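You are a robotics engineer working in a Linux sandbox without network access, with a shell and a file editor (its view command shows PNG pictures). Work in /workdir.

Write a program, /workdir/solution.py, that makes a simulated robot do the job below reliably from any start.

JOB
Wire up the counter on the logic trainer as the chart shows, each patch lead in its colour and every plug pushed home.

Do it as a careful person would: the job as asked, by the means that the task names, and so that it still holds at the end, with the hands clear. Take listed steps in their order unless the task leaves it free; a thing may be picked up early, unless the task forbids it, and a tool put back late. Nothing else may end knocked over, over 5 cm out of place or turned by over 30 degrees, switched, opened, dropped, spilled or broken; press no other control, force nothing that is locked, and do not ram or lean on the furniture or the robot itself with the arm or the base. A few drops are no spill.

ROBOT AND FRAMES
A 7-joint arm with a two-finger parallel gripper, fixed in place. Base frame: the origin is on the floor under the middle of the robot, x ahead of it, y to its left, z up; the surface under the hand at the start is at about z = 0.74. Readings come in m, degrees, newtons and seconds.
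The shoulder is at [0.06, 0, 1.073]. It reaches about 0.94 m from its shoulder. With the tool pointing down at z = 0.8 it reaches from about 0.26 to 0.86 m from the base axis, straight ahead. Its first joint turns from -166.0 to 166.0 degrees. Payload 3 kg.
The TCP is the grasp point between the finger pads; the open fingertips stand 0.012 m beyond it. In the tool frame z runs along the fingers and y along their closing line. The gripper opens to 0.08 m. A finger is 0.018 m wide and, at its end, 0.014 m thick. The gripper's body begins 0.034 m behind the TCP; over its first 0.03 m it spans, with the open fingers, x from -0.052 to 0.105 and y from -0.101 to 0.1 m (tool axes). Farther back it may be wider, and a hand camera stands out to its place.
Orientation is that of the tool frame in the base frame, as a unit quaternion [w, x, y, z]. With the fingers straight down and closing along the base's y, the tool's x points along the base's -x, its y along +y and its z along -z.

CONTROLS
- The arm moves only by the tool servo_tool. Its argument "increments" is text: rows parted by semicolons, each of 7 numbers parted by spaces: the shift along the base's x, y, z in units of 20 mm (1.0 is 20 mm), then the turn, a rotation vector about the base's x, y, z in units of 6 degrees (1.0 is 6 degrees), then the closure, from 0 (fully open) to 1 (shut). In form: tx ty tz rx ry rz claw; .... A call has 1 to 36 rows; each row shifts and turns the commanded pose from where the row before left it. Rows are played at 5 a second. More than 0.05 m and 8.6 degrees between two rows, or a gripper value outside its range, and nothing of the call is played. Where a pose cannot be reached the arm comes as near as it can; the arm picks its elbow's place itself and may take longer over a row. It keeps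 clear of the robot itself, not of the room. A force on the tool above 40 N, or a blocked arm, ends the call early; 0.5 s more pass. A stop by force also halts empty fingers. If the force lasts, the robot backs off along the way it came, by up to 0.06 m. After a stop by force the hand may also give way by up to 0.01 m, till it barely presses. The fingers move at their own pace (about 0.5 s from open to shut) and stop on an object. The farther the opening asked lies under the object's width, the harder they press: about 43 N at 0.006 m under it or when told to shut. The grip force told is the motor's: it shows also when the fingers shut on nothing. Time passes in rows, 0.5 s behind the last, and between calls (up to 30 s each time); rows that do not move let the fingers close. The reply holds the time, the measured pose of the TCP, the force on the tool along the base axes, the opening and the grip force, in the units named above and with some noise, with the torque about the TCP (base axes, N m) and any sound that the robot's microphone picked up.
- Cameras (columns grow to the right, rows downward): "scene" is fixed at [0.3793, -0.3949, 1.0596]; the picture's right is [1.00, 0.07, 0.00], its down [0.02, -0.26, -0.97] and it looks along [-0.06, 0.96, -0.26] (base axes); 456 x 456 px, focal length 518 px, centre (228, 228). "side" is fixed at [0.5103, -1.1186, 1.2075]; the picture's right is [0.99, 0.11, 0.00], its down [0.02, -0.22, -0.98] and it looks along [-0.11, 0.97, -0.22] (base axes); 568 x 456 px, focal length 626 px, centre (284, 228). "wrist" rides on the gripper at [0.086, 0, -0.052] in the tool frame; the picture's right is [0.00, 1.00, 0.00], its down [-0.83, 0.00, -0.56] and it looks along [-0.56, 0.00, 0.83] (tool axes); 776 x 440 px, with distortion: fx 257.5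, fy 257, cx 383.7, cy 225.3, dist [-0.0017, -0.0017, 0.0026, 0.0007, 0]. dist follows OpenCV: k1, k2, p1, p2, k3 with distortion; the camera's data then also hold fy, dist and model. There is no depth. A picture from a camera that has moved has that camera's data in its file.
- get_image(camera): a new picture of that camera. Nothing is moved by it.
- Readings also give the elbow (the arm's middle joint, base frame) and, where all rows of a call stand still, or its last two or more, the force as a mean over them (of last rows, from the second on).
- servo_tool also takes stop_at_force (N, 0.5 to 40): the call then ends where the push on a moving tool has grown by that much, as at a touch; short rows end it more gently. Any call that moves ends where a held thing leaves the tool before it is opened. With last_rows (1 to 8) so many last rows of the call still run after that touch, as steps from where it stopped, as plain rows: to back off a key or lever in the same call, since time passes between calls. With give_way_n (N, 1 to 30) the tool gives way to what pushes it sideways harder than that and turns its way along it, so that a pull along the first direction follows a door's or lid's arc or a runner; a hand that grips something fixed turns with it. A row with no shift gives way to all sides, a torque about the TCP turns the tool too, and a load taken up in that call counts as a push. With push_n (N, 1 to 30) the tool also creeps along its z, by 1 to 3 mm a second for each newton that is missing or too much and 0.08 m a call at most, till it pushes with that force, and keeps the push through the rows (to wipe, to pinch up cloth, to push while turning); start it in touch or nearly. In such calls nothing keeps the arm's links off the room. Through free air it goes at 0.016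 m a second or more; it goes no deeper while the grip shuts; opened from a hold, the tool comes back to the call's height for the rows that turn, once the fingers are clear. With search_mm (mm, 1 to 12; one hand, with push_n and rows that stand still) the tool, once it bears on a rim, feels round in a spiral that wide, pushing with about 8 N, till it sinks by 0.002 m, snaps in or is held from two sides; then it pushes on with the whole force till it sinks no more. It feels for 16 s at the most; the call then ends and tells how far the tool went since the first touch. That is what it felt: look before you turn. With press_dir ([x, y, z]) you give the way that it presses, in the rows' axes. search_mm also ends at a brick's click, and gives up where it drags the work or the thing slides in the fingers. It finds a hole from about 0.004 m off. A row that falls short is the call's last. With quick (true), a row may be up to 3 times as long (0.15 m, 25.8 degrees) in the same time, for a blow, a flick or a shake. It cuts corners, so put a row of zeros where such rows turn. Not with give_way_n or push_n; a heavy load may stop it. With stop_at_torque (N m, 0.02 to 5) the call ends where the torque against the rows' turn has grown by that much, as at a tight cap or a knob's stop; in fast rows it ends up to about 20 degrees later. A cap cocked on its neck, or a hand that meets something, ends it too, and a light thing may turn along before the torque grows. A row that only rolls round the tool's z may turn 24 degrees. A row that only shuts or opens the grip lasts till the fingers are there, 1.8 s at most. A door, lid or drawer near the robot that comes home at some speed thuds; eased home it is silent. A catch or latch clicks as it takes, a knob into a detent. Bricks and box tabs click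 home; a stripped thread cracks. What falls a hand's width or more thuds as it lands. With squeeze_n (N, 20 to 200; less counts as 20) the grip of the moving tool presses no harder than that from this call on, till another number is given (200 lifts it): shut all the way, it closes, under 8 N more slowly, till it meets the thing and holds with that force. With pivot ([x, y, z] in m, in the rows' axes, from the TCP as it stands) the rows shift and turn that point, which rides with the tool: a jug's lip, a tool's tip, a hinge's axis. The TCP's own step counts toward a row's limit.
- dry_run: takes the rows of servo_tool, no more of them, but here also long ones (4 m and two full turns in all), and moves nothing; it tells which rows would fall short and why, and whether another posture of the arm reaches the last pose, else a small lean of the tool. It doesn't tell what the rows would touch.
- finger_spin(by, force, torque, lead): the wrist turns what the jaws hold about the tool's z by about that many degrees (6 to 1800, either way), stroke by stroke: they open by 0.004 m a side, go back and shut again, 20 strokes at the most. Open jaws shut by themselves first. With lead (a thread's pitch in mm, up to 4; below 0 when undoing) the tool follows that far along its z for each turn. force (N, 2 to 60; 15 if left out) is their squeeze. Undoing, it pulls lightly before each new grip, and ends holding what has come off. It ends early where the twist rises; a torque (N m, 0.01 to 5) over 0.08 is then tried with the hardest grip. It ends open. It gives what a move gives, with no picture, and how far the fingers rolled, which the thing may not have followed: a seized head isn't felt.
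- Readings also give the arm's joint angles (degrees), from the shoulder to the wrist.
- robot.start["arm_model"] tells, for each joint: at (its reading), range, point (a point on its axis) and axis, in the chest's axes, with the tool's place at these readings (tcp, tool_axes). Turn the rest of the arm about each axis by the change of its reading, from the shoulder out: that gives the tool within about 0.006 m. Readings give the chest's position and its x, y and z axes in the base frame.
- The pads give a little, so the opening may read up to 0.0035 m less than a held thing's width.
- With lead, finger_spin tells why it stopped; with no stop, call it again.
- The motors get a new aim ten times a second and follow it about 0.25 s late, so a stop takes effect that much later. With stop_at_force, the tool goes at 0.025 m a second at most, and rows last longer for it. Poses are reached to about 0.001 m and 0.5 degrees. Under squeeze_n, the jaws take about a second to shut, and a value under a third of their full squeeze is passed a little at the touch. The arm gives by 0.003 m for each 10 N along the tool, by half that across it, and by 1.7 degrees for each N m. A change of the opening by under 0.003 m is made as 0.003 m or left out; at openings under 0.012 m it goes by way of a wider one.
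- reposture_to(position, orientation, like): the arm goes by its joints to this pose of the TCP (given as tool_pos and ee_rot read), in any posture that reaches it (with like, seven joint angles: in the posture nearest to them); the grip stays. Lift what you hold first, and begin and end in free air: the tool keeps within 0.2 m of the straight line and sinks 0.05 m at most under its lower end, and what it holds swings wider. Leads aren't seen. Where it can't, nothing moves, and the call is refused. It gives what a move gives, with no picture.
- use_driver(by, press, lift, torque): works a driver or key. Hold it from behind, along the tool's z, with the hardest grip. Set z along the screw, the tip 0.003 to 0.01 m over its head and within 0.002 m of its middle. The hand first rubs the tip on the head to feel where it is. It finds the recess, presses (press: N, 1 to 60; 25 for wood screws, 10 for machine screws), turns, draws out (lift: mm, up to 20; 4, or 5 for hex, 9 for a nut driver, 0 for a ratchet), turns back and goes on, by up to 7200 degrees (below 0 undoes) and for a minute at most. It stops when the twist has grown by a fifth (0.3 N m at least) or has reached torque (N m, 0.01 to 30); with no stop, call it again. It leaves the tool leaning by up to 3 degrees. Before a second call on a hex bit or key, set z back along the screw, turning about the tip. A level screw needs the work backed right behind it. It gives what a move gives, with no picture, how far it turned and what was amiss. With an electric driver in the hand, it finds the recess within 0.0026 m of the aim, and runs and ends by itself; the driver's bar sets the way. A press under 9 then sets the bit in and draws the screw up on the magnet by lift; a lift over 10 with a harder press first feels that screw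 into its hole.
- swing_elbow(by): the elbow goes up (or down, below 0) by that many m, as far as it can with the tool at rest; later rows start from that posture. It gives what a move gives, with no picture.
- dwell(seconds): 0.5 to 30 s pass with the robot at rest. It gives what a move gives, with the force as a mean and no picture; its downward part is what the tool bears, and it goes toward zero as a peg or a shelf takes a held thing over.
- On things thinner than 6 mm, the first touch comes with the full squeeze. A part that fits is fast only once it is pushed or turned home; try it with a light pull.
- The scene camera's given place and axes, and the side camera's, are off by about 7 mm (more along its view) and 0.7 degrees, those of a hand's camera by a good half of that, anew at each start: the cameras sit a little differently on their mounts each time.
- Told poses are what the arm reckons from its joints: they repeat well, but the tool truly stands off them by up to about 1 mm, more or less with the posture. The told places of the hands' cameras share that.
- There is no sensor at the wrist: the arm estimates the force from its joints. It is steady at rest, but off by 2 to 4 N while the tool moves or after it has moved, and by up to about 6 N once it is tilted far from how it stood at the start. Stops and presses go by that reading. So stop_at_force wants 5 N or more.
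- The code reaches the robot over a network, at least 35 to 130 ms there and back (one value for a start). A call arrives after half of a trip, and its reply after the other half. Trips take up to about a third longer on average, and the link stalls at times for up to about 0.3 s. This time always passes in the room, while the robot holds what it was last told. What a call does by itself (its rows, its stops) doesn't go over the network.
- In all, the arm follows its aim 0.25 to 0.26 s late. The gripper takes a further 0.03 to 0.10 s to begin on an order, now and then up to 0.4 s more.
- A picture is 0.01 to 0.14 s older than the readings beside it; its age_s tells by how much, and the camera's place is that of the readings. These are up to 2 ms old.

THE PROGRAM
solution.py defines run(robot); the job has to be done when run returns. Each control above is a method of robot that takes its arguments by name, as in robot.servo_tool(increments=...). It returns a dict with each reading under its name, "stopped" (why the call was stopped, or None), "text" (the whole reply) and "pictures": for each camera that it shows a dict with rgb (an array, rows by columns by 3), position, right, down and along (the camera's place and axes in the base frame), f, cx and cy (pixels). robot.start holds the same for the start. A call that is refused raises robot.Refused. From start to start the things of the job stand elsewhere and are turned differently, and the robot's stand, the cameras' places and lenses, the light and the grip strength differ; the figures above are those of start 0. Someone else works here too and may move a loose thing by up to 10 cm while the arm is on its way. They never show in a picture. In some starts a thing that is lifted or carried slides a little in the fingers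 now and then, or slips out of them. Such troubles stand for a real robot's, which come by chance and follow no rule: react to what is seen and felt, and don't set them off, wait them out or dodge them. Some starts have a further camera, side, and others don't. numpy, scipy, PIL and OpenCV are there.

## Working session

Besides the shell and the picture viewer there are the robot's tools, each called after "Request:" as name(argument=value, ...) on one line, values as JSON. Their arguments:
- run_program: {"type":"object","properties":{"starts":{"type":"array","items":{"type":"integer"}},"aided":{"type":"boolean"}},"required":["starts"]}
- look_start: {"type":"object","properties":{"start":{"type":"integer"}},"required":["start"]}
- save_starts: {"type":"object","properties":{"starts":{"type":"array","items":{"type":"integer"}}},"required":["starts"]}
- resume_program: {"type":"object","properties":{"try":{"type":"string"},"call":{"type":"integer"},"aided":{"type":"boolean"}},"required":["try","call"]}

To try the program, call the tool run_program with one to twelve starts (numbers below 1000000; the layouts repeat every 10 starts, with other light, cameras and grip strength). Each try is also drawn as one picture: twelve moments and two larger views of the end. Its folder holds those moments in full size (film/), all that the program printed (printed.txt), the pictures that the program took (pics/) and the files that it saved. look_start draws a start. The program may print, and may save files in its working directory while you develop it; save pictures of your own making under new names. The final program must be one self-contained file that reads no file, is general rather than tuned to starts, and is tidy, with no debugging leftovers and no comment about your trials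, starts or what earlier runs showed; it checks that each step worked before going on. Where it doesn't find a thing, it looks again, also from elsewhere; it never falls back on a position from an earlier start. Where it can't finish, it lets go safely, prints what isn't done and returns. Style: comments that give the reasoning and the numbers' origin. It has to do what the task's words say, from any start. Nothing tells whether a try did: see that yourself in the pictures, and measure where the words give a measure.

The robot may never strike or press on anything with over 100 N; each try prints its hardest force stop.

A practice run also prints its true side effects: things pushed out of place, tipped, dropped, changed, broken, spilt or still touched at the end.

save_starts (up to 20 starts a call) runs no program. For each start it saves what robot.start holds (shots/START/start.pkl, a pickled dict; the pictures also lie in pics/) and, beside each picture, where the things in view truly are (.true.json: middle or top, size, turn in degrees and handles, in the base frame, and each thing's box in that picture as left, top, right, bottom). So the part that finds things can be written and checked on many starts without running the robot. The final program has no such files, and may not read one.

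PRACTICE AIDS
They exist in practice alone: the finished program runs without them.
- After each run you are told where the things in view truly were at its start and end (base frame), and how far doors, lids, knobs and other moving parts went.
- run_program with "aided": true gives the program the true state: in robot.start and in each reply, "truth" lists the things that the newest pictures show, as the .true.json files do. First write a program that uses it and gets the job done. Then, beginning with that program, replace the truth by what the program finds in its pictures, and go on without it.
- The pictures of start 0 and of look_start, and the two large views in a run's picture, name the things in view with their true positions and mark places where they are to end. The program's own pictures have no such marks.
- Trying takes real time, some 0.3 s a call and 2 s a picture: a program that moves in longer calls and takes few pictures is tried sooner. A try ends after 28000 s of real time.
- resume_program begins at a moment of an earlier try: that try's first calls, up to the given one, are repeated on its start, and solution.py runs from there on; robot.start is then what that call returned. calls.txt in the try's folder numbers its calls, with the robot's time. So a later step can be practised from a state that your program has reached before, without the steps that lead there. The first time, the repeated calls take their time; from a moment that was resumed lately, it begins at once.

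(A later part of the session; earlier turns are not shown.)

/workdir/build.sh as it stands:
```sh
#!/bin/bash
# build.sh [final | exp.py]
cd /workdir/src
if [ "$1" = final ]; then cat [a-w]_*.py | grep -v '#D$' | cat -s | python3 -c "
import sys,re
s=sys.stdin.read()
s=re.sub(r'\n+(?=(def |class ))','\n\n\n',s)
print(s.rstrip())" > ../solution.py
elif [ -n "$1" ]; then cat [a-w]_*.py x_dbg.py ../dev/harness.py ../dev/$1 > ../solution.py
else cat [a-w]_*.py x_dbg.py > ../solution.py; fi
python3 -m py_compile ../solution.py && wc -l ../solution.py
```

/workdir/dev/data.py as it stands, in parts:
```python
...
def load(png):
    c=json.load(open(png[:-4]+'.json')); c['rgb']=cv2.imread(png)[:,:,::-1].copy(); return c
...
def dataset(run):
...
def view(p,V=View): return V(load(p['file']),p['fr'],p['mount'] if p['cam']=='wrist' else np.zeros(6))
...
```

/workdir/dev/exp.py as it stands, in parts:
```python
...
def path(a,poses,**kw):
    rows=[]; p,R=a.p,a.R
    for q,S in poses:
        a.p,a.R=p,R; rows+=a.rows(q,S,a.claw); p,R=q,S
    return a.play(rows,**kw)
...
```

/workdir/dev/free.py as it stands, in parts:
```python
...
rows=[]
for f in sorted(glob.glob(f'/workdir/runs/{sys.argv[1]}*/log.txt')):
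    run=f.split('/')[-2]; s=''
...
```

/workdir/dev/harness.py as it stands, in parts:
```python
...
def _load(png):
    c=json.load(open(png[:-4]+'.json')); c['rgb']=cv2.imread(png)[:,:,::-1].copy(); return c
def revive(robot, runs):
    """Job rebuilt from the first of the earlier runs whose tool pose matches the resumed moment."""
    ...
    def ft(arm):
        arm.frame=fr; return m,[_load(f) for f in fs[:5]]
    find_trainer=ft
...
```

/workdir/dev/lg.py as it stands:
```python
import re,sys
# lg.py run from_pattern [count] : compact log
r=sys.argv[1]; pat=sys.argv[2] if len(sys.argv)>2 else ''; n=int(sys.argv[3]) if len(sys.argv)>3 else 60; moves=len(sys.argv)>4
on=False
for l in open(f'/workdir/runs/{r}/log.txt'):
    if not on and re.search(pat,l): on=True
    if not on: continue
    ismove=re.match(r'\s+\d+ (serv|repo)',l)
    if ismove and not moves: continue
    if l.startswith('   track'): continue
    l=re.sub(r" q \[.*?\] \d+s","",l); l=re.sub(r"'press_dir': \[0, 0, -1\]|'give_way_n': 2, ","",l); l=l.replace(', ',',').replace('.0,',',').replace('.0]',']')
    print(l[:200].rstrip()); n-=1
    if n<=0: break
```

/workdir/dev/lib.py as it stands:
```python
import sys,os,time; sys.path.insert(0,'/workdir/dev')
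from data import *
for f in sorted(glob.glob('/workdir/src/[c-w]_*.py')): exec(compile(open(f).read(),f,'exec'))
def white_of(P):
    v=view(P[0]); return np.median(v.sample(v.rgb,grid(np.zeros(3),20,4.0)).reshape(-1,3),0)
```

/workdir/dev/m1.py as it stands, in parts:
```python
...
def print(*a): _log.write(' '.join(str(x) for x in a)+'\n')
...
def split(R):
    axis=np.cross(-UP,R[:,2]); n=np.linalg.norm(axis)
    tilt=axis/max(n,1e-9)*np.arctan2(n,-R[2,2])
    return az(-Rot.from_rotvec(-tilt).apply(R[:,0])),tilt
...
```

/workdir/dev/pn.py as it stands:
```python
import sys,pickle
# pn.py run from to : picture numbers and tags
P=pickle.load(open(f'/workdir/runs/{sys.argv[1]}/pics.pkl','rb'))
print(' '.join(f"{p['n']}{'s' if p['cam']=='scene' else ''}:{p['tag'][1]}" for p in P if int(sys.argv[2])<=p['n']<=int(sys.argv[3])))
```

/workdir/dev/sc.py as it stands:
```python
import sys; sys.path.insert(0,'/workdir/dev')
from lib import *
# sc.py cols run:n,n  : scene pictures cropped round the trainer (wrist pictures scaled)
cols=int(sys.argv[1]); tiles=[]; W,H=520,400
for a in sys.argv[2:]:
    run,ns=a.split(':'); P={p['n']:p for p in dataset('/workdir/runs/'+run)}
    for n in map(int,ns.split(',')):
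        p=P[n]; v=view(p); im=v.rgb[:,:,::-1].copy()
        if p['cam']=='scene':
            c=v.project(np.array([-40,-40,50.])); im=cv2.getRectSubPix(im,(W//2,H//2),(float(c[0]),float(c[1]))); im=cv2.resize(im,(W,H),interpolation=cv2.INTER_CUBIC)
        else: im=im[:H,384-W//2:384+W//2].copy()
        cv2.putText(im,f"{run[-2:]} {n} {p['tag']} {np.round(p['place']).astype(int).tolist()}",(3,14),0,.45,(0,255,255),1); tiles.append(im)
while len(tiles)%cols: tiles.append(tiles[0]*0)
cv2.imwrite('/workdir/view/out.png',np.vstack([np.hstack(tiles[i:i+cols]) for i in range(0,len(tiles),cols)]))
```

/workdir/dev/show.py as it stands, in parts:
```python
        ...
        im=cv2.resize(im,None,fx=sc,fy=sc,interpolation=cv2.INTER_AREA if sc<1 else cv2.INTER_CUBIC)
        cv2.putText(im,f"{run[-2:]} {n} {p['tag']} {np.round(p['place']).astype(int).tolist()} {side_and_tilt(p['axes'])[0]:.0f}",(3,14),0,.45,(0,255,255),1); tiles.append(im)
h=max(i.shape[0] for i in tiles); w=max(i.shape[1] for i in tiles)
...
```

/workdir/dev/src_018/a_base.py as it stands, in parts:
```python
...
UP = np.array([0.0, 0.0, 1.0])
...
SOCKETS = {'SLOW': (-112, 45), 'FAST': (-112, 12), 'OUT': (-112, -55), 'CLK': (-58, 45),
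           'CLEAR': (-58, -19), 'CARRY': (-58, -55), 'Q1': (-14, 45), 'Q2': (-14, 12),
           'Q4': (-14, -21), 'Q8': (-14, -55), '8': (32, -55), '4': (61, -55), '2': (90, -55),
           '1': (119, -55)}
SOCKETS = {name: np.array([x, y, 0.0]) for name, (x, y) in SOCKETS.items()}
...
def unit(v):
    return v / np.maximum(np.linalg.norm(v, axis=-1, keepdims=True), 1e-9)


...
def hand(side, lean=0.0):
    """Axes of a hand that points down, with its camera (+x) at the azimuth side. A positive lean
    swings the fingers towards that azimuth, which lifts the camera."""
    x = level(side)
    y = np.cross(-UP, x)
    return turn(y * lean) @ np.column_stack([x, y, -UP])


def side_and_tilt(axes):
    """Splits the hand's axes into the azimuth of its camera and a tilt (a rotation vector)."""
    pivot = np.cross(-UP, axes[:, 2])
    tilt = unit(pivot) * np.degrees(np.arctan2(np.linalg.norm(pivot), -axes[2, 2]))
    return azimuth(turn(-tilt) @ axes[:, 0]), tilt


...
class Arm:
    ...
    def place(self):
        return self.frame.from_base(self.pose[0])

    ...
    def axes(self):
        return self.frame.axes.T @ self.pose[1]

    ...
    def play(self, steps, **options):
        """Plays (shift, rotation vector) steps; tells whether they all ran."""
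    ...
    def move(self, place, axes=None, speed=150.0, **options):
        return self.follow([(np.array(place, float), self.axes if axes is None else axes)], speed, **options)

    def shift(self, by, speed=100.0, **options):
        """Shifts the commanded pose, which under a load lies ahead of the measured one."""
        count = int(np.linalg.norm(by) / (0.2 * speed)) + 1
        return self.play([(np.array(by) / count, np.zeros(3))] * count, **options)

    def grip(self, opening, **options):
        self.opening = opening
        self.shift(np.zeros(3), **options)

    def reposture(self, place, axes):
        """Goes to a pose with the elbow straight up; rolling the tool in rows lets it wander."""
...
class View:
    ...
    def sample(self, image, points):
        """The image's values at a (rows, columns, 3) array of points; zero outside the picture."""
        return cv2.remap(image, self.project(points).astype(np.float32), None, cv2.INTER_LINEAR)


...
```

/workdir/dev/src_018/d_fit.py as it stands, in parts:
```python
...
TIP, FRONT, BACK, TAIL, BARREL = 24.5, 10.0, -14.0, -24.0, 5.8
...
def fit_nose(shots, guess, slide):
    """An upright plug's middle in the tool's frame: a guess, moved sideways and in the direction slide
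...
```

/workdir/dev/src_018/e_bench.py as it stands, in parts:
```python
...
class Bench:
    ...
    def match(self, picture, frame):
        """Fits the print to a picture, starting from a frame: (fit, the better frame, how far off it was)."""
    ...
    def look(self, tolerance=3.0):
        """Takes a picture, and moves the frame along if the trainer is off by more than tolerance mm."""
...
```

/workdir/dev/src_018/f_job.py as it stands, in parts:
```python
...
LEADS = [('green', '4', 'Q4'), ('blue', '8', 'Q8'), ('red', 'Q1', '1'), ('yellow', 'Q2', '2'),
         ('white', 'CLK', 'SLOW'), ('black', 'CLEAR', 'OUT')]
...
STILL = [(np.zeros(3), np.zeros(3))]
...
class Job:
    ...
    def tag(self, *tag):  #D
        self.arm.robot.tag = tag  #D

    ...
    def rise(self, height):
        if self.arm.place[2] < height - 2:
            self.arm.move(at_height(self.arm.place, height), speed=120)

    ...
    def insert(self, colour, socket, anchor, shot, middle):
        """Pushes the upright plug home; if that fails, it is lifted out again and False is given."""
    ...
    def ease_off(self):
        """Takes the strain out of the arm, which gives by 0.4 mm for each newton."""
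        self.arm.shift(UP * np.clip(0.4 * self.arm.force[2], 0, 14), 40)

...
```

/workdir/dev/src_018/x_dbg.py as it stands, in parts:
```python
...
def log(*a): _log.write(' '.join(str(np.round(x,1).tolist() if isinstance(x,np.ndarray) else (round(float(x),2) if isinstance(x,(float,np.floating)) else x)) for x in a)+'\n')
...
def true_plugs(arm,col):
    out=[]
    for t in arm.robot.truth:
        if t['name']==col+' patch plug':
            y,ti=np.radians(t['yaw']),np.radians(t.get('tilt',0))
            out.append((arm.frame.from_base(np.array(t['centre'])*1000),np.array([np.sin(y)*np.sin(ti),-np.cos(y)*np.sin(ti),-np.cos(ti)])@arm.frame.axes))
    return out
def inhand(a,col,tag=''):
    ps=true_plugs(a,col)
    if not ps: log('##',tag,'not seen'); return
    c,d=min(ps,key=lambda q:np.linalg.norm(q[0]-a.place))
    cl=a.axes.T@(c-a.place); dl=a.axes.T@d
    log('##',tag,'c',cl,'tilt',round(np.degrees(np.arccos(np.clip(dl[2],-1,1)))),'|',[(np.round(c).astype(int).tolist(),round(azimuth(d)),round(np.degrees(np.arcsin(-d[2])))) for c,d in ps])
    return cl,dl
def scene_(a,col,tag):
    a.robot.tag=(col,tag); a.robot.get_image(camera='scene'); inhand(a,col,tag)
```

View /workdir/view/out.png

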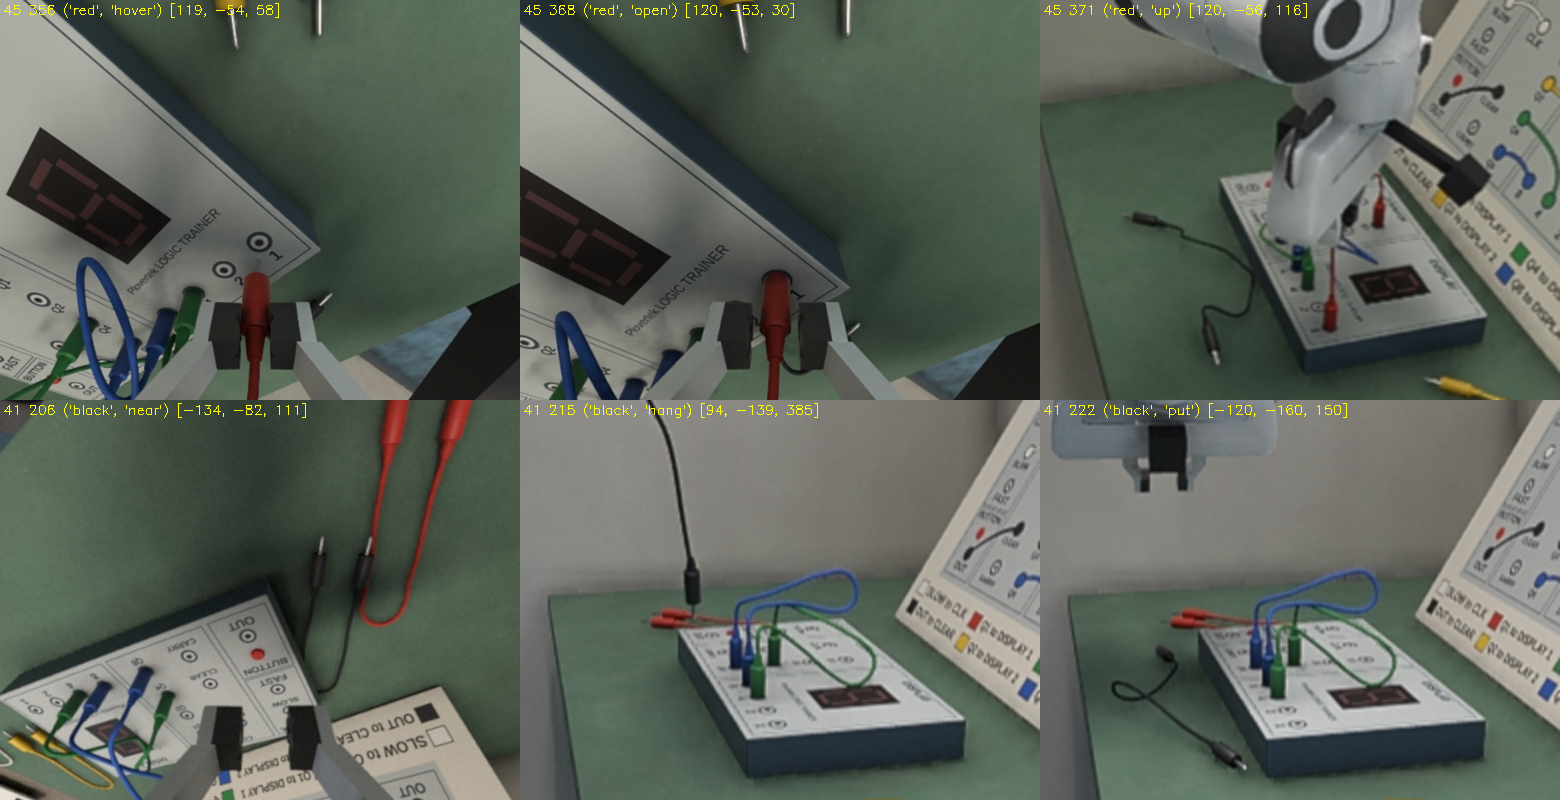

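```bash
cd /workdir; python3 dev/lg.py 018_start41 '^  20[5-7] ' 12 m | cut -c1-130;  python3 dev/lg.py 018_start44 '^  45[5-9] ' 18 m | cut -c1-130 | tail -9; python3 dev/pn.py 018_start44 445 470; python3 dev/pn.py 018_start44 700 790;  python3 dev/pn.py 018_start45 560 720
```

```text
  205 repo 376.0 [-134.3,-81.3,111] -113 0 F [-1,1.7,2.1] w 17.7
  207 serv 377.6 [-170.5,-50.6,54.7] -113 0 F [-0.3,-0.1,-0.3] w 23.6
   plugs black [(0.88,[-180,-74,-29],-114,2),(0.74,[-213,-60,-29],-113,2),(0.47,[-210,-68,-13],-162,59)]
## grasp [-175.8,-63.9,-20.5] 3.64 -114.0 0.0 24 -12 crowd 0
## table c [25.6,0.8,83.5] tilt 90 | [([-214,-60,-29],-113,0),([-181,-74,-29],-114,0)]
  209 serv 380.7 [-176,-64.3,-8] -114 0 F [1.6,1.6,0.3] w 23.6
  210 serv 381.9 [-176.1,-63.4,-19.3] -114 0 F [-1,2.4,2.8] w 23.6 {'stop_at_force': 8}
  211 serv 383.4 [-175.4,-62.9,-19.4] -114 0 F [-0.4,1.7,0.5] w 10.9 {'squeeze_n': 20}
  212 serv 385.0 [-174.6,-63.3,67.6] -113 0 F [-1.7,2.4,-2.2] w 10.9
  213 serv 389.0 [-175.9,-64.6,387.6] -113 0 F [-1,1.6,1.3] w 10.9
  214 serv 392.7 [93.8,-138.9,385.3] -174 0 F [-1.2,1.6,1.5] w 10.9
## hang c [12,0.5,7.4] tilt 110 | [([109,-119,100],82,78),([82,-140,378],-174,-20)]
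## in snap c [-2.4,-0.9,18.2] tilt 1 | [([118,-55,12],0,90),([-15,46,13],0,90)]
  462 serv 988.0 [119,-54.2,30] 45 1 F [2.1,4.7,2] w 11.0
  463 serv 989.4 [119,-54.2,30] 45 1 F [1.4,-0.8,-0.6] w 17.8
## open c [-2.2,-1.1,18.5] tilt 1 | [([118,-55,12],0,90),([-15,46,13],0,90)]
  465 serv 991.1 [119.8,-56.6,57.2] 45 0 F [2.4,-2.4,-1.9] w 17.8
   rise [2.4,-2.4,-1.9]
  466 serv 992.6 [119.8,-56.4,115.3] 45 0 F [4.9,-0.6,-6.2] w 17.8
## up c [-0.5,-2.8,103.6] tilt 1 | [([118,-55,12],33,89),([-14,45,13],-50,89)]
## ===== yellow Q2 0
450:upright 452:hover 456:touch 461:in 464:open 467s:up 470:find
701:near 707:before 714:upright 717:hover 726s:put 729:find 731:find 733:find 735:near 737:near 743:find 745:find 747:find 749:near 751:near 757:fetch 759:fetch 761:fetch 763:fetch 765:fetch 767:fetch 769:fetch 771:fetch 773:fetch 780:find 782:find 784:find 786:near 788:near
561:fetch 563:fetch 565:fetch 567:fetch 574s:hang 576s:laid 581s:fetched 583:find 585:find 587:find 589:near 591:near 598s:hang 600s:laid 602:before 609:upright 611:hover 615:touch 621:in 624:open 627s:up 630:find 632:find 634:find 636:near 638:near 642:find 644:find 646:find 649:fetch 651:fetch 653:fetch 655:fetch 657:fetch 659:fetch 661:fetch 663:fetch 665:fetch 675s:fetched 678:find 680:find 682:find 685:find 687:find 689:find 691:near 693:near 697:fetch 699:fetch 701:fetch 703:fetch 705:fetch 707:fetch 709:fetch 711:fetch 713:fetch 716:find 718:find 720:find
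```

```bash
cd /workdir; python3 dev/sc.py 3 018_start41:197,215 018_start44:467,707,714,726,737 018_start45:598,600,609,627,632
```

```text
(no output)
```

View /workdir/view/out.png

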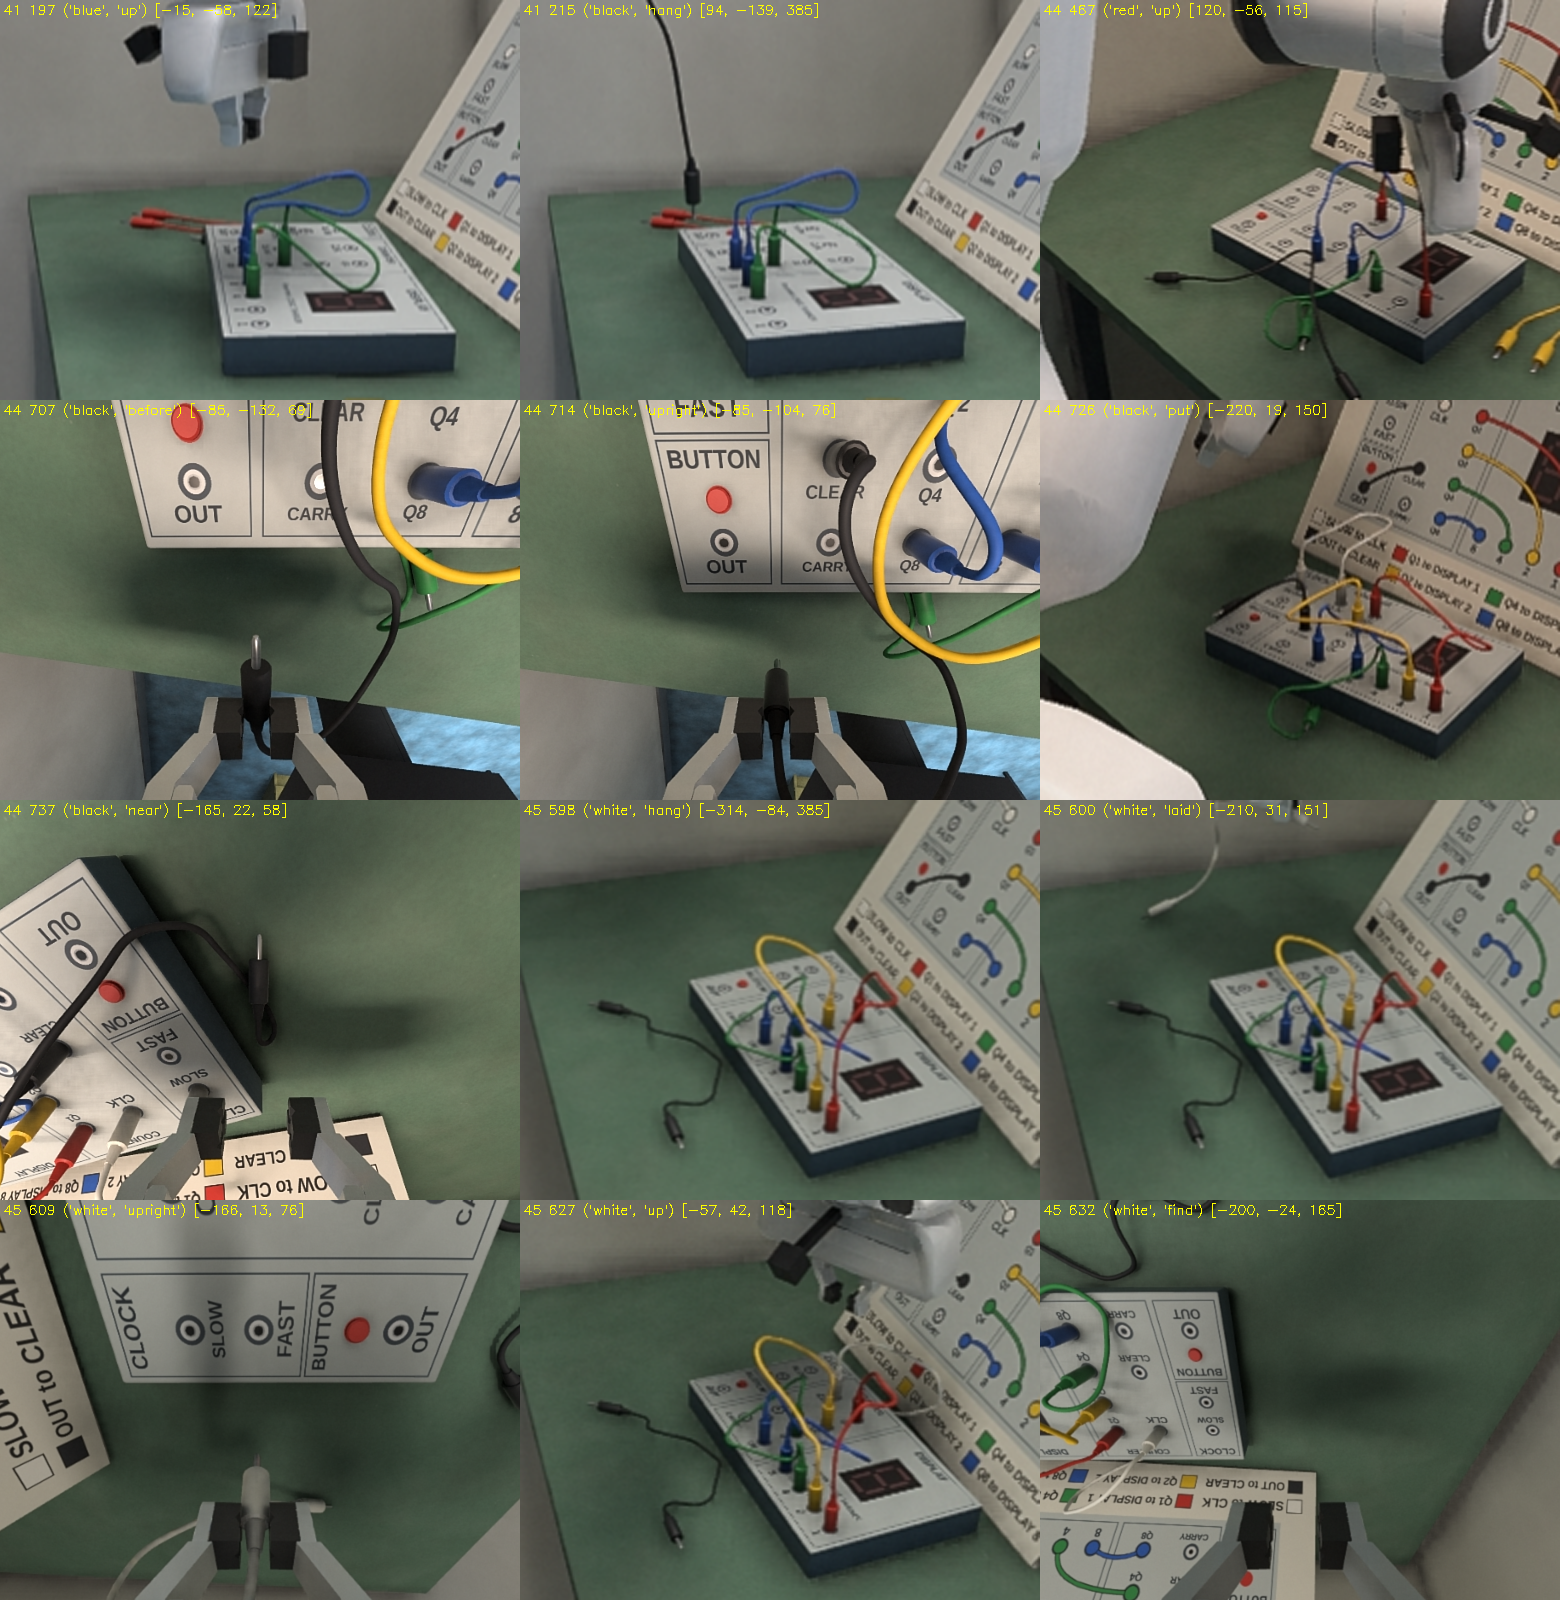

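```bash
cd /workdir; cat > dev/full.py <<'E'
import sys; sys.path.insert(0,'/workdir/dev')
from lib import *
cols,sc=int(sys.argv[1]),float(sys.argv[2]); tiles=[]
for a in sys.argv[3:]:
    run,ns=a.split(':'); P={p['n']:p for p in dataset('/workdir/runs/'+run)}
    for n in map(int,ns.split(',')):
        p=P[n]; v=view(p); im=np.clip(v.rgb[:,:,::-1]*1.4,0,255).astype(np.uint8)
        im=cv2.resize(im,None,fx=sc,fy=sc,interpolation=cv2.INTER_AREA if sc<1 else cv2.INTER_CUBIC)
        cv2.putText(im,f"{run[-2:]} {n} {p['tag']} {np.round(p['place']).astype(int).tolist()} {side_and_tilt(p['axes'])[0]:.0f}",(3,14),0,.45,(0,255,255),1); tiles.append(im)
h=max(i.shape[0] for i in tiles); w=max(i.shape[1] for i in tiles)
tiles=[cv2.copyMakeBorder(i,0,h-i.shape[0],0,w-i.shape[1],0) for i in tiles]
while len(tiles)%cols: tiles.append(np.zeros((h,w,3),np.uint8))
cv2.imwrite('/workdir/view/out.png',np.vstack([np.hstack(tiles[i:i+cols]) for i in range(0,len(tiles),cols)]))
E
python3 dev/pn.py 018_start45 335 356; python3 dev/full.py 2 0.9 018_start45:347,354,356,368 018_start44:450,464
```

```text
335:find 337:find 339:near 341:near 347:before 354:upright 356:hover
```

View /workdir/view/out.png

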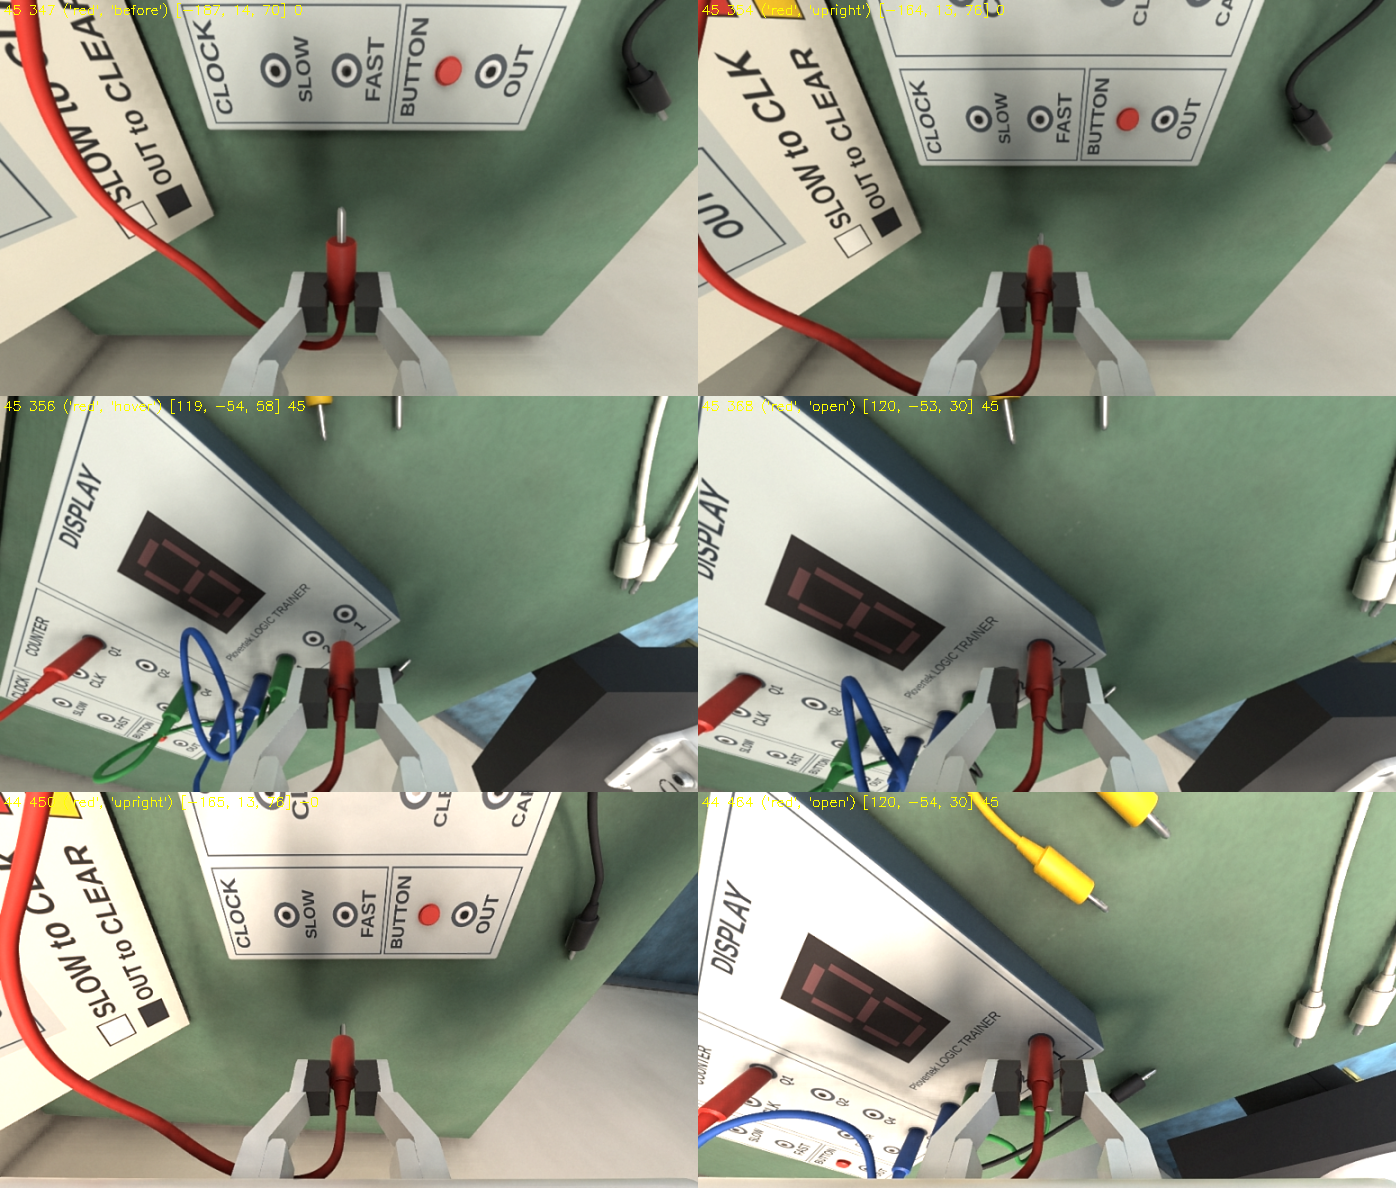

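```bash
cd /workdir; grep -B2 -A1 "'pop" runs/01[1-8]*/log.txt | grep -E " serv | repo " | sed 's/runs\///; s/\/log.txt//; s/, /,/g; s/ q \[[^]]*\] [0-9]*s//' | cut -c1-150; python3 - <<'E'
import pickle,glob,numpy as np
for r in sorted(glob.glob('/workdir/runs/018*')):
    P=pickle.load(open(r+'/pics.pkl','rb')); a=[p for p in P if p['n']>14][0]['frame']; b=P[-1]['frame']
    print(r[-2:],np.round(b[0]-a[0]),round(b[1]-a[1],1))
E
grep -h "pushed" runs/018*/log.txt | grep snap | awk '{print $2}' | sort | uniq -c; for s in 40 41 42 43 44 45; do grep -h "pushed" runs/018_start$s/log.txt | grep snap | awk '{printf "%s ",$2}'; echo; done
```

```text
017_start33-  290 serv 489.4 [-12.8,45.2,31.4] -115 0 F [-1.3,-0.9,0.9] w 17.5  
017_start33-  291 serv 490.8 [-11.7,42.4,51.9] -115 1 F [-0.4,-2.0,-13.4] w 17.4  
017_start33:  292 serv 492.2 [-12.2,43.9,117.8] -115 0 F [3.0,-1.3,-1.1] w 17.6  {'heard': 'pop'}
017_start38-  471 serv 806.0 [-14.3,43.4,31.4] -115 0 F [-0.2,0.3,0.5] w 17.4  
017_start38-  472 serv 807.4 [-12.4,41.1,57.0] -115 1 F [0.8,-1.2,-3.4] w 17.4  
017_start38:  473 serv 808.8 [-12.4,41.5,118.0] -115 1 F [0.1,-0.2,1.0] w 17.7  {'heard': 'pop'}
018_start43-  881 serv 1631.7 [-100.1,-13.9,15.5] -149 0 F [0.7,0.2,2.6] w 17.8 {'stop_at_force': 8} 
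018_start43-  882 serv 1632.9 [-100.3,-14.1,15.3] -149 0 F [0.1,0.8,2.4] w 2.4 {'squeeze_n': 20} 
018_start43:  883 serv 1640.7 [-59.6,6.9,152.2] -149 0 F [-0.1,-0.5,1.7] w 2.4 {'stop_at_force': 10} {'heard': 'pop'}
018_start43-  884 serv 1643.7 [-112.6,15.7,130.8] -149 0 F [-1.6,-0.3,1.3] w 2.4 {'stop_at_force': 10} 
018_start44-  1246 serv 2423.6 [-109.9,-57.7,56.7] -110 1 F [3.3,-1.8,-5.2] w 17.6  
018_start44:  1247 serv 2425.0 [-110.6,-56.9,117.8] -110 1 F [2.8,-0.6,-2.8] w 17.6  {'heard': 'pop'}
40 [ 0. -0.  0.] -0.2
41 [-24.  -8.   0.] 10.5
42 [-0. -0.  0.] 0.0
43 [-51.  65.   0.] 2.2
44 [-12.  46.   0.] -23.9
45 [23.  0.  0.] 3.7
      7 12
     47 24
     12 29
24 24 24 24 29 24 29 24 29 29 24 24 
24 24 24 12 24 24 29 24 24 24 24 
24 24 24 24 29 24 24 24 24 24 12 24 
24 24 24 12 12 24 24 24 24 24 24 
12 29 24 12 24 12 24 29 29 24 
24 24 24 24 24 24 29 29 29 24 
```

```bash
cd /workdir; python3 - <<'E'
s=open('dev/harness.py').read()
s=s.replace("arm.frame=fr; return m,[_load(f) for f in fs[:5]]","k=[p['tag'][1] for p in P].index('find'); arm.frame=fr; return m,[_load(f) for f in fs[k-5:k]]")
open('dev/harness.py','w').write(s)
E
cat > dev/x3.py <<'E'
def run(robot):
    job=revive(robot,[('018_start42',590),('018_start40',622)]); arm=job.arm; b=job.bench
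    for c,*ss in LEADS:
        for s in ss: b.filled[s]=c
    for s,side in (('OUT',-110),('CLEAR',-30),('SLOW',-115),('CLK',-65),('2',-45),('Q2',-55),('1',-45),('Q1',-60),('Q8',-120),('8',45),('Q4',-120),('4',45)):
        c=b.filled[s]; log('## =====',c,s); axes=hand(side); arm.opening=18
        job.rise(150); arm.reposture(SOCKETS[s]+150*UP,axes)
        arm.move(SOCKETS[s]+70*UP,axes,100); job.tag(c,'over'); b.look(tolerance=0)
        arm.move(SOCKETS[s]+28*UP,axes,25,stop_at_force=7); job.tag(c,'down'); b.look()
        arm.grip(0,squeeze_n=200); log('## gripped',arm.width,arm.place,arm.force)
        h=len(arm.heard)
        for k in range(8):
            arm.shift(3*UP,15); log('## pull',k,arm.place[2],arm.force,arm.heard[h:],[np.round(p).tolist() for p,d in true_plugs(arm,c)][:0])
            if 'pop' in arm.heard[h:]: break
        job.tag(c,'pulled'); b.look(tolerance=0); inhand(arm,c,'pulled')
        if 'pop' in arm.heard[h:]:
            arm.play(STILL*12,push_n=29,give_way_n=3,press_dir=[0,0,-1]); log('## back',arm.heard[h:],arm.place[2]); job.ease_off()
        else: arm.shift(-24*UP,20)
        arm.grip(18); arm.shift(30*UP,50); arm.shift(90*UP,25,stop_at_force=6); log('## rose',arm.place[2],arm.force,arm.heard[h:])
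        scene_(arm,c,'up')
E
./build.sh x3.py; tail -3 runs/018_start42/calls.txt;  tail -4 runs/018_start42/log.txt | cut -c1-120
```

```text
1284 ../solution.py
589 971.2 s get_image
590 973.3 s servo_tool
591 973.3 s get_image
  586 repo 969.8 [-109.6, -69.3, 149.8] -90 0 F [-0.4, -0.6, 1.5] w 17.5 q [72, 14, -2, 123, 1, 42, 30] 2952s  
  588 serv 971.2 [0.8, -29.3, 150.5] -90 0 F [0.2, 1.0, 0.6] w 17.5 q [64, 13, -5, 125, 2, 42, 18] 2954s  
  590 serv 973.3 [108.1, -69.3, 150.1] -90 0 F [-0.3, -0.1, 2.0] w 17.5 q [57, 3, -9, 139, 1, 38, 8] 2956s  
## END 12
```

Request:
resume_program(try="018_start42", call=590, aided=true)

```text
start 42: the program ran to its end; ended at 1259 s after 216 calls; force stops 1, the hardest at 40 N; side effects: none; picture: runs/019_start42/film.png
truly, at the start (base frame, m): white patch lead middle [0.595, 0.304, 0.742]; white patch plug middle [0.528, 0.239, 0.746], turned -35.0 degrees; white patch plug middle [0.558, 0.219, 0.746], turned -35.0 degrees; black patch lead middle [0.258, 0.619, 0.743]; black patch plug middle [0.166, 0.605, 0.746], turned -70.0 degrees; black patch plug middle [0.178, 0.571, 0.746], turned -70.0 degrees; red patch lead middle [0.163, 0.761, 0.742]; red patch plug middle [0.091, 0.702, 0.746], turned -39.0 degrees; red patch plug middle [0.119, 0.679, 0.746], turned -39.0 degrees; yellow patch lead middle [0.623, 0.454, 0.742]; yellow patch plug middle [0.571, 0.413, 0.746], turned -48.0 degrees; yellow patch plug middle [0.596, 0.387, 0.746], turned -48.0 degrees; green patch lead middle [0.157, 0.456, 0.742]; green patch plug middle [0.223, 0.39, 0.746], turned 56.0 degrees; green patch plug middle [0.243, 0.42, 0.746], turned 56.0 degrees; blue patch lead middle [0.414, 0.306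, 0.742]
truly, at the end (base frame, m): white patch lead middle [0.34, 0.623, 0.803]; white patch plug middle [0.367, 0.564, 0.785], turned -34.0 degrees; white patch plug middle [0.332, 0.606, 0.785], turned -66.0 degrees; black patch lead middle [0.257, 0.554, 0.794]; black patch plug middle [0.318, 0.523, 0.785], turned -6.0 degrees; black patch plug middle [0.256, 0.541, 0.785], turned -61.0 degrees; red patch lead middle [0.409, 0.469, 0.81]; red patch plug middle [0.405, 0.364, 0.785], turned 76.0 degrees; red patch plug middle [0.395, 0.531, 0.785], turned -51.0 degrees; yellow patch lead middle [0.35, 0.441, 0.79]; yellow patch plug middle [0.37, 0.509, 0.785], turned -27.0 degrees; yellow patch plug middle [0.386, 0.387, 0.785], turned 80.0 degrees; green patch lead middle [0.397, 0.455, 0.799]; green patch plug middle [0.345, 0.488, 0.785], turned -85.0 degrees; green patch plug middle [0.367, 0.409, 0.785], turned 77.0 degrees; blue patch lead middle [0.372, 0.461, 0.795]
```

```bash
cd /workdir; python3 - <<'E'
import re
s=''
for l in open('runs/019_start42/log.txt'):
    l=l.strip().replace(', ',',')
    if l.startswith('## ====='): print(s); s=l[9:]
    m=re.match(r'## pull \d (\S+) \[.*,(.*?)\] (\w*)',l)
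    if m: s+=f' {float(m[1]):.0f}:{float(m[2]):.0f}{m[3]}'
    if l.startswith('## gripped'): s+=' w'+l.split()[2]+l.split()[3]
    if l.startswith('## back'): s+=' | '+l[8:]
    if l.startswith('## rose'): s+=' | '+l[8:]
    if 'slid' in l or 'lost' in l: s+=' '+l[3:]
print(s)
E
```

```text
black OUT w10.9[-111.4,-56.0,28.6] 29:-3 30:-7 36:-2 40:2pop | popsnap 27.44 | 144.34 [-0.6,-0.4,1.0] popsnap
black CLEAR w10.9[-58.8,-18.3,28.1] 28:-6 32:-4 37:0pop | popsnap 25.04 | 141.24 [-0.4,-0.7,1.6] popsnap
white SLOW w10.9[-111.9,44.5,27.5] 28:-5 30:-7 37:-1 39:1pop | popsnap 24.94 | 139.34 [-0.0,0.4,0.7] popsnap
white CLK w10.9[-59.0,45.6,28.6] 29:-6 32:-7 37:-3 41:1pop | popsnap 25.94 | 141.84 [-1.2,-1.7,0.8] popsnap
yellow 2 w3.2[90.0,-54.0,48.3] 49:-1 51:-7 54:-8 61:2pop | popsnap 47.44 | 167.24 [-1.9,-0.9,0.3] popsnap
yellow Q2 w11.2[-13.6,11.3,30.1] 30:1 31:-7 38:1 41:0pop | popsnap 30.14 | 146.54 [-1.0,-0.2,0.7] popsnap
red 1 w10.9[119.1,-54.6,28.5] 29:-8 31:-11 38:1 41:3pop | popsnap 25.14 | 142.14 [-0.1,-1.2,0.1] popsnap
red Q1 w11.5[-14.6,44.8,27.6] 28:-4 30:-8 39:1pop | popsnap 21.74 | 135.04 [-0.7,-0.4,0.5] popsnap
blue Q8 w10.9[-14.3,-55.7,29.2] 29:-3 30:-7 37:-1 40:0pop | popsnap 26.14 | 143.74 [-0.7,-0.8,1.1] popsnap
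blue 8 w11.2[30.3,-55.6,28.0] 28:-9 30:-12 33:-12 36:-12 39:-14 46:-11 48:-13 52:-14 lost 0.31 | 148.24 [-0.9,-0.7,-0.5]
green Q4 trainer slid [0.8,-3.7,0.0] 0.0 0.63 w10.9[-14.2,-21.7,28.8] 29:-4 30:-9 37:-3 40:1pop | popsnap 25.34 | 142.74 [-1.0,-0.1,0.7] popsnap
green 4 w2.4[60.0,-56.3,53.3] 55:-2 56:-8 58:-10 65:2pop | popsnap 47.74 | 167.54 [-1.6,-2.5,0.2] popsnap
```

```bash
cd /workdir; cat > dev/t23.py <<'E'
import sys; sys.path.insert(0,'/workdir/dev')
from lib import *
D=pickle.load(open('/workdir/dev/ins18.pkl','rb'))
tilt=lambda t: -1 if t is None else np.degrees(np.arccos(min(1,t[1][2])))
TS=np.arange(-24,24.1,1.)
def prof(v,place,axes,middle):
    a=np.radians(TS)[:,None]; ax=np.hstack([np.sin(a),0*a,np.cos(a)]); n=np.hstack([np.cos(a),0*a,-np.sin(a)])
    tips=middle+[BARREL,0,FRONT]-BARREL*n+(TIP-FRONT)*ax
    cam=(v.place-place)@axes
    # outline of the ball end
    ray=unit(tips-cam); lw=unit(ax-(ax*ray).sum(1,keepdims=True)*ray); end=tips-1.8*ax+1.8*lw
    im=np.log(cv2.GaussianBlur(v.rgb.astype(np.float32),(0,0),0.6)+8)
    im=np.dstack([im[...,::2]-im[...,1:2],im.mean(2)*0.5]).astype(np.float32)*2
    def d(off):
        pts=end[:,None]+off*lw[:,None]+np.array([-3.4,-1.1,0,1.1,3.4])[:,None]*[0,1,0]
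        s=v.sample(im,place+pts@axes.T)
        return np.minimum(np.linalg.norm(s[:,1:4]-s[:,:1],axis=2),np.linalg.norm(s[:,1:4]-s[:,4:],axis=2)).mean(1)
    f=lambda x: np.sqrt(x)
    return sum(f(d(-o))-f(d(o)) for o in (0.5,1.0,1.5))/3
rows=[]
for dd in D:
    sh=[(view(q),q['place'],q['axes']) for q in dd['shots'][1:]]
    t=dd['tr'][1]; g=np.array([-3,0,20.]) if t is None else t[0]
    m=fit_nose(sh,g,np.array([1.,0,0]))
    S=np.array([prof(*s,m) for s in sh])
    rows.append((tilt(t),dd['run'],dd['col'],dd['shots'][1]['n'],TS[S[0].argmax()],S[0].max(),TS[S.sum(0).argmax()],S.sum(0).max(),tilt(dd['tr'][2])))
for r in sorted(rows)[::-1]:
    if r[0]>2.5 or abs(r[4])>4 or abs(r[6])>4: print('%.0f %s %s %d | one %.0f %.2f | all %.0f %.2f | hover %.0f'%r)
g=[r for r in rows if r[0]<2.5]
for k in (4,6): print(np.percentile([r[k] for r in g],[5,16,50,84,95]))
E
python3 dev/t23.py
```

```text
18 41 red 251 | one -24 0.45 | all -24 0.76 | hover 18
15 45 black 844 | one 14 0.31 | all 3 0.30 | hover 16
10 41 red 400 | one -24 0.30 | all -24 0.71 | hover 9
7 41 red 542 | one -8 0.29 | all -24 0.69 | hover 7
6 44 green 91 | one -24 0.27 | all 1 0.50 | hover 6
5 42 white 470 | one -9 0.27 | all -9 0.49 | hover 5
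3 42 yellow 340 | one -23 0.24 | all -23 0.70 | hover 2
3 45 red 313 | one 2 0.33 | all -24 0.84 | hover 3
3 45 black 902 | one -2 0.38 | all -19 0.41 | hover 6
2 42 white 429 | one -3 0.25 | all -9 0.55 | hover 2
2 40 black 551 | one 6 0.36 | all -2 0.56 | hover 2
2 41 white 739 | one -7 0.15 | all -1 0.58 | hover 2
2 41 black 823 | one -4 0.25 | all -10 0.44 | hover 2
1 42 black 518 | one -5 0.24 | all -24 0.58 | hover 2
1 45 white 609 | one -1 0.27 | all -10 0.52 | hover 1
1 41 red 315 | one -24 0.28 | all -24 0.88 | hover 1
1 44 white 626 | one -5 0.26 | all 1 0.40 | hover 2
1 43 red 448 | one 0 0.23 | all -24 0.93 | hover 1
1 44 yellow 496 | one -2 0.30 | all -5 0.63 | hover 1
1 40 red 298 | one -4 0.31 | all -24 1.01 | hover 5
1 40 red 252 | one 0 0.28 | all -22 0.80 | hover 1
1 41 yellow 635 | one -24 0.31 | all -24 0.92 | hover 2
1 44 red 410 | one -23 0.28 | all -24 1.14 | hover 1
1 40 green 51 | one -24 0.40 | all -24 1.10 | hover 1
1 42 red 294 | one -24 0.36 | all -24 1.39 | hover 1
1 41 yellow 592 | one -4 0.15 | all 21 0.50 | hover 0
1 42 green 92 | one 21 0.23 | all -1 0.79 | hover 0
1 40 green 92 | one -24 0.56 | all -24 1.24 | hover 0
1 42 red 252 | one -24 0.32 | all -24 1.10 | hover 1
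1 42 green 51 | one 24 0.22 | all -15 0.50 | hover 1
1 45 green 51 | one -1 0.26 | all -24 0.94 | hover 0
1 43 white 691 | one 0 0.33 | all -9 0.44 | hover 1
0 40 yellow 404 | one -24 0.31 | all -24 0.82 | hover 1
0 44 red 450 | one -3 0.28 | all -24 1.34 | hover 0
0 44 yellow 538 | one -3 0.37 | all -24 1.01 | hover 1
0 42 yellow 383 | one -24 0.35 | all -24 1.11 | hover 0
0 41 black 866 | one -1 0.28 | all -24 0.65 | hover 0
0 43 black 821 | one -1 0.23 | all -24 0.56 | hover 0
0 45 yellow 400 | one 0 0.23 | all -24 0.84 | hover 0
0 45 yellow 445 | one 14 0.25 | all -24 1.00 | hover 4
0 40 black 592 | one -2 0.25 | all 15 0.50 | hover 0
0 45 green 92 | one 14 0.36 | all -24 0.99 | hover 1
0 45 yellow 500 | one -24 0.28 | all -24 1.23 | hover 0
0 44 white 584 | one -3 0.29 | all -10 0.65 | hover 0
0 41 green 51 | one 2 0.16 | all -14 0.62 | hover 0
0 43 green 51 | one 20 0.34 | all 22 0.65 | hover 0
0 43 yellow 494 | one -1 0.32 | all 6 0.64 | hover 1
0 45 red 354 | one -1 0.30 | all -24 1.30 | hover 1
0 43 green 92 | one 20 0.39 | all -24 0.73 | hover 0
0 41 white 682 | one -4 0.19 | all -13 0.55 | hover 0
0 40 yellow 360 | one 1 0.29 | all -24 0.80 | hover 1
0 43 black 778 | one -1 0.36 | all -8 0.50 | hover 1
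0 44 black 1228 | one -23 0.22 | all 3 0.75 | hover 0
0 44 green 51 | one -24 0.24 | all -24 1.17 | hover 0
-1 45 blue 200 | one -1 0.26 | all -13 0.75 | hover -1
-1 45 blue 139 | one -23 0.29 | all -24 0.60 | hover -1
-1 44 blue 338 | one -2 0.33 | all -24 0.62 | hover -1
-1 44 blue 296 | one -24 0.25 | all -24 0.88 | hover -1
-1 43 blue 227 | one -23 0.25 | all 0 0.91 | hover -1
-1 43 blue 186 | one -24 0.22 | all -24 0.51 | hover -1
-1 42 blue 139 | one -1 0.22 | all -11 0.62 | hover -1
-1 41 blue 139 | one -2 0.21 | all -18 0.63 | hover -1
-1 40 blue 180 | one -24 0.36 | all -23 0.86 | hover -1
-1 40 blue 139 | one -24 0.35 | all -24 0.78 | hover -1
[-24.  -24.   -2.    0.   18.5]
[-24.  -24.  -16.5  -0.4   5.5]
```

```bash
cd /workdir; cat > dev/t24.py <<'E'
import sys; sys.path.insert(0,'/workdir/dev')
from lib import *
D=pickle.load(open('/workdir/dev/ins18.pkl','rb'))
tilt=lambda t: -1 if t is None else np.degrees(np.arccos(min(1,t[1][2])))
out=[]
for dd in D:
    sh=[(view(q),q['place'],q['axes']) for q in dd['shots'][1:]]
    t=dd['tr'][1]; g=np.array([-3,0,20.]) if t is None else t[0]
    m=fit_nose(sh[:1],g,np.array([1.,0,0])); strips=[]
    for v,place,axes in sh:
        cam=(v.place-place)@axes; rim=m+[BARREL,0,FRONT]; ray=unit(rim-cam); lw=unit(UP-ray*ray[2])
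        pts=rim+np.arange(-2,14,.25)[:,None,None]*lw+np.arange(-5,5.1,.25)[:,None]*[0,1,0]
        strips.append(v.sample(v.rgb.astype(np.float32),place+pts@axes.T))
    out.append((tilt(t),dd['run'],dd['col'],dd['shots'][1]['n'],np.array(strips),m,cam))
pickle.dump(out,open('/workdir/dev/strips.pkl','wb'))
tiles=[]
for t,r,c,n,s,m,cam in sorted(out,key=lambda o:-o[0]):
    im=s[0][::-1,:,::-1]; im=np.clip(im*110/np.median(im),0,255).astype(np.uint8); im=cv2.resize(im,None,fx=2.5,fy=2.5,interpolation=cv2.INTER_CUBIC)
    cv2.putText(im,f'{r} {n} t{t:.0f}',(2,12),0,.4,(0,255,255),1); tiles.append(im)
cv2.imwrite('/workdir/view/out.png',np.vstack([np.hstack(tiles[i:i+15]) for i in range(0,75,15)]))
E
python3 dev/t24.py
```

```text
(no output)
```

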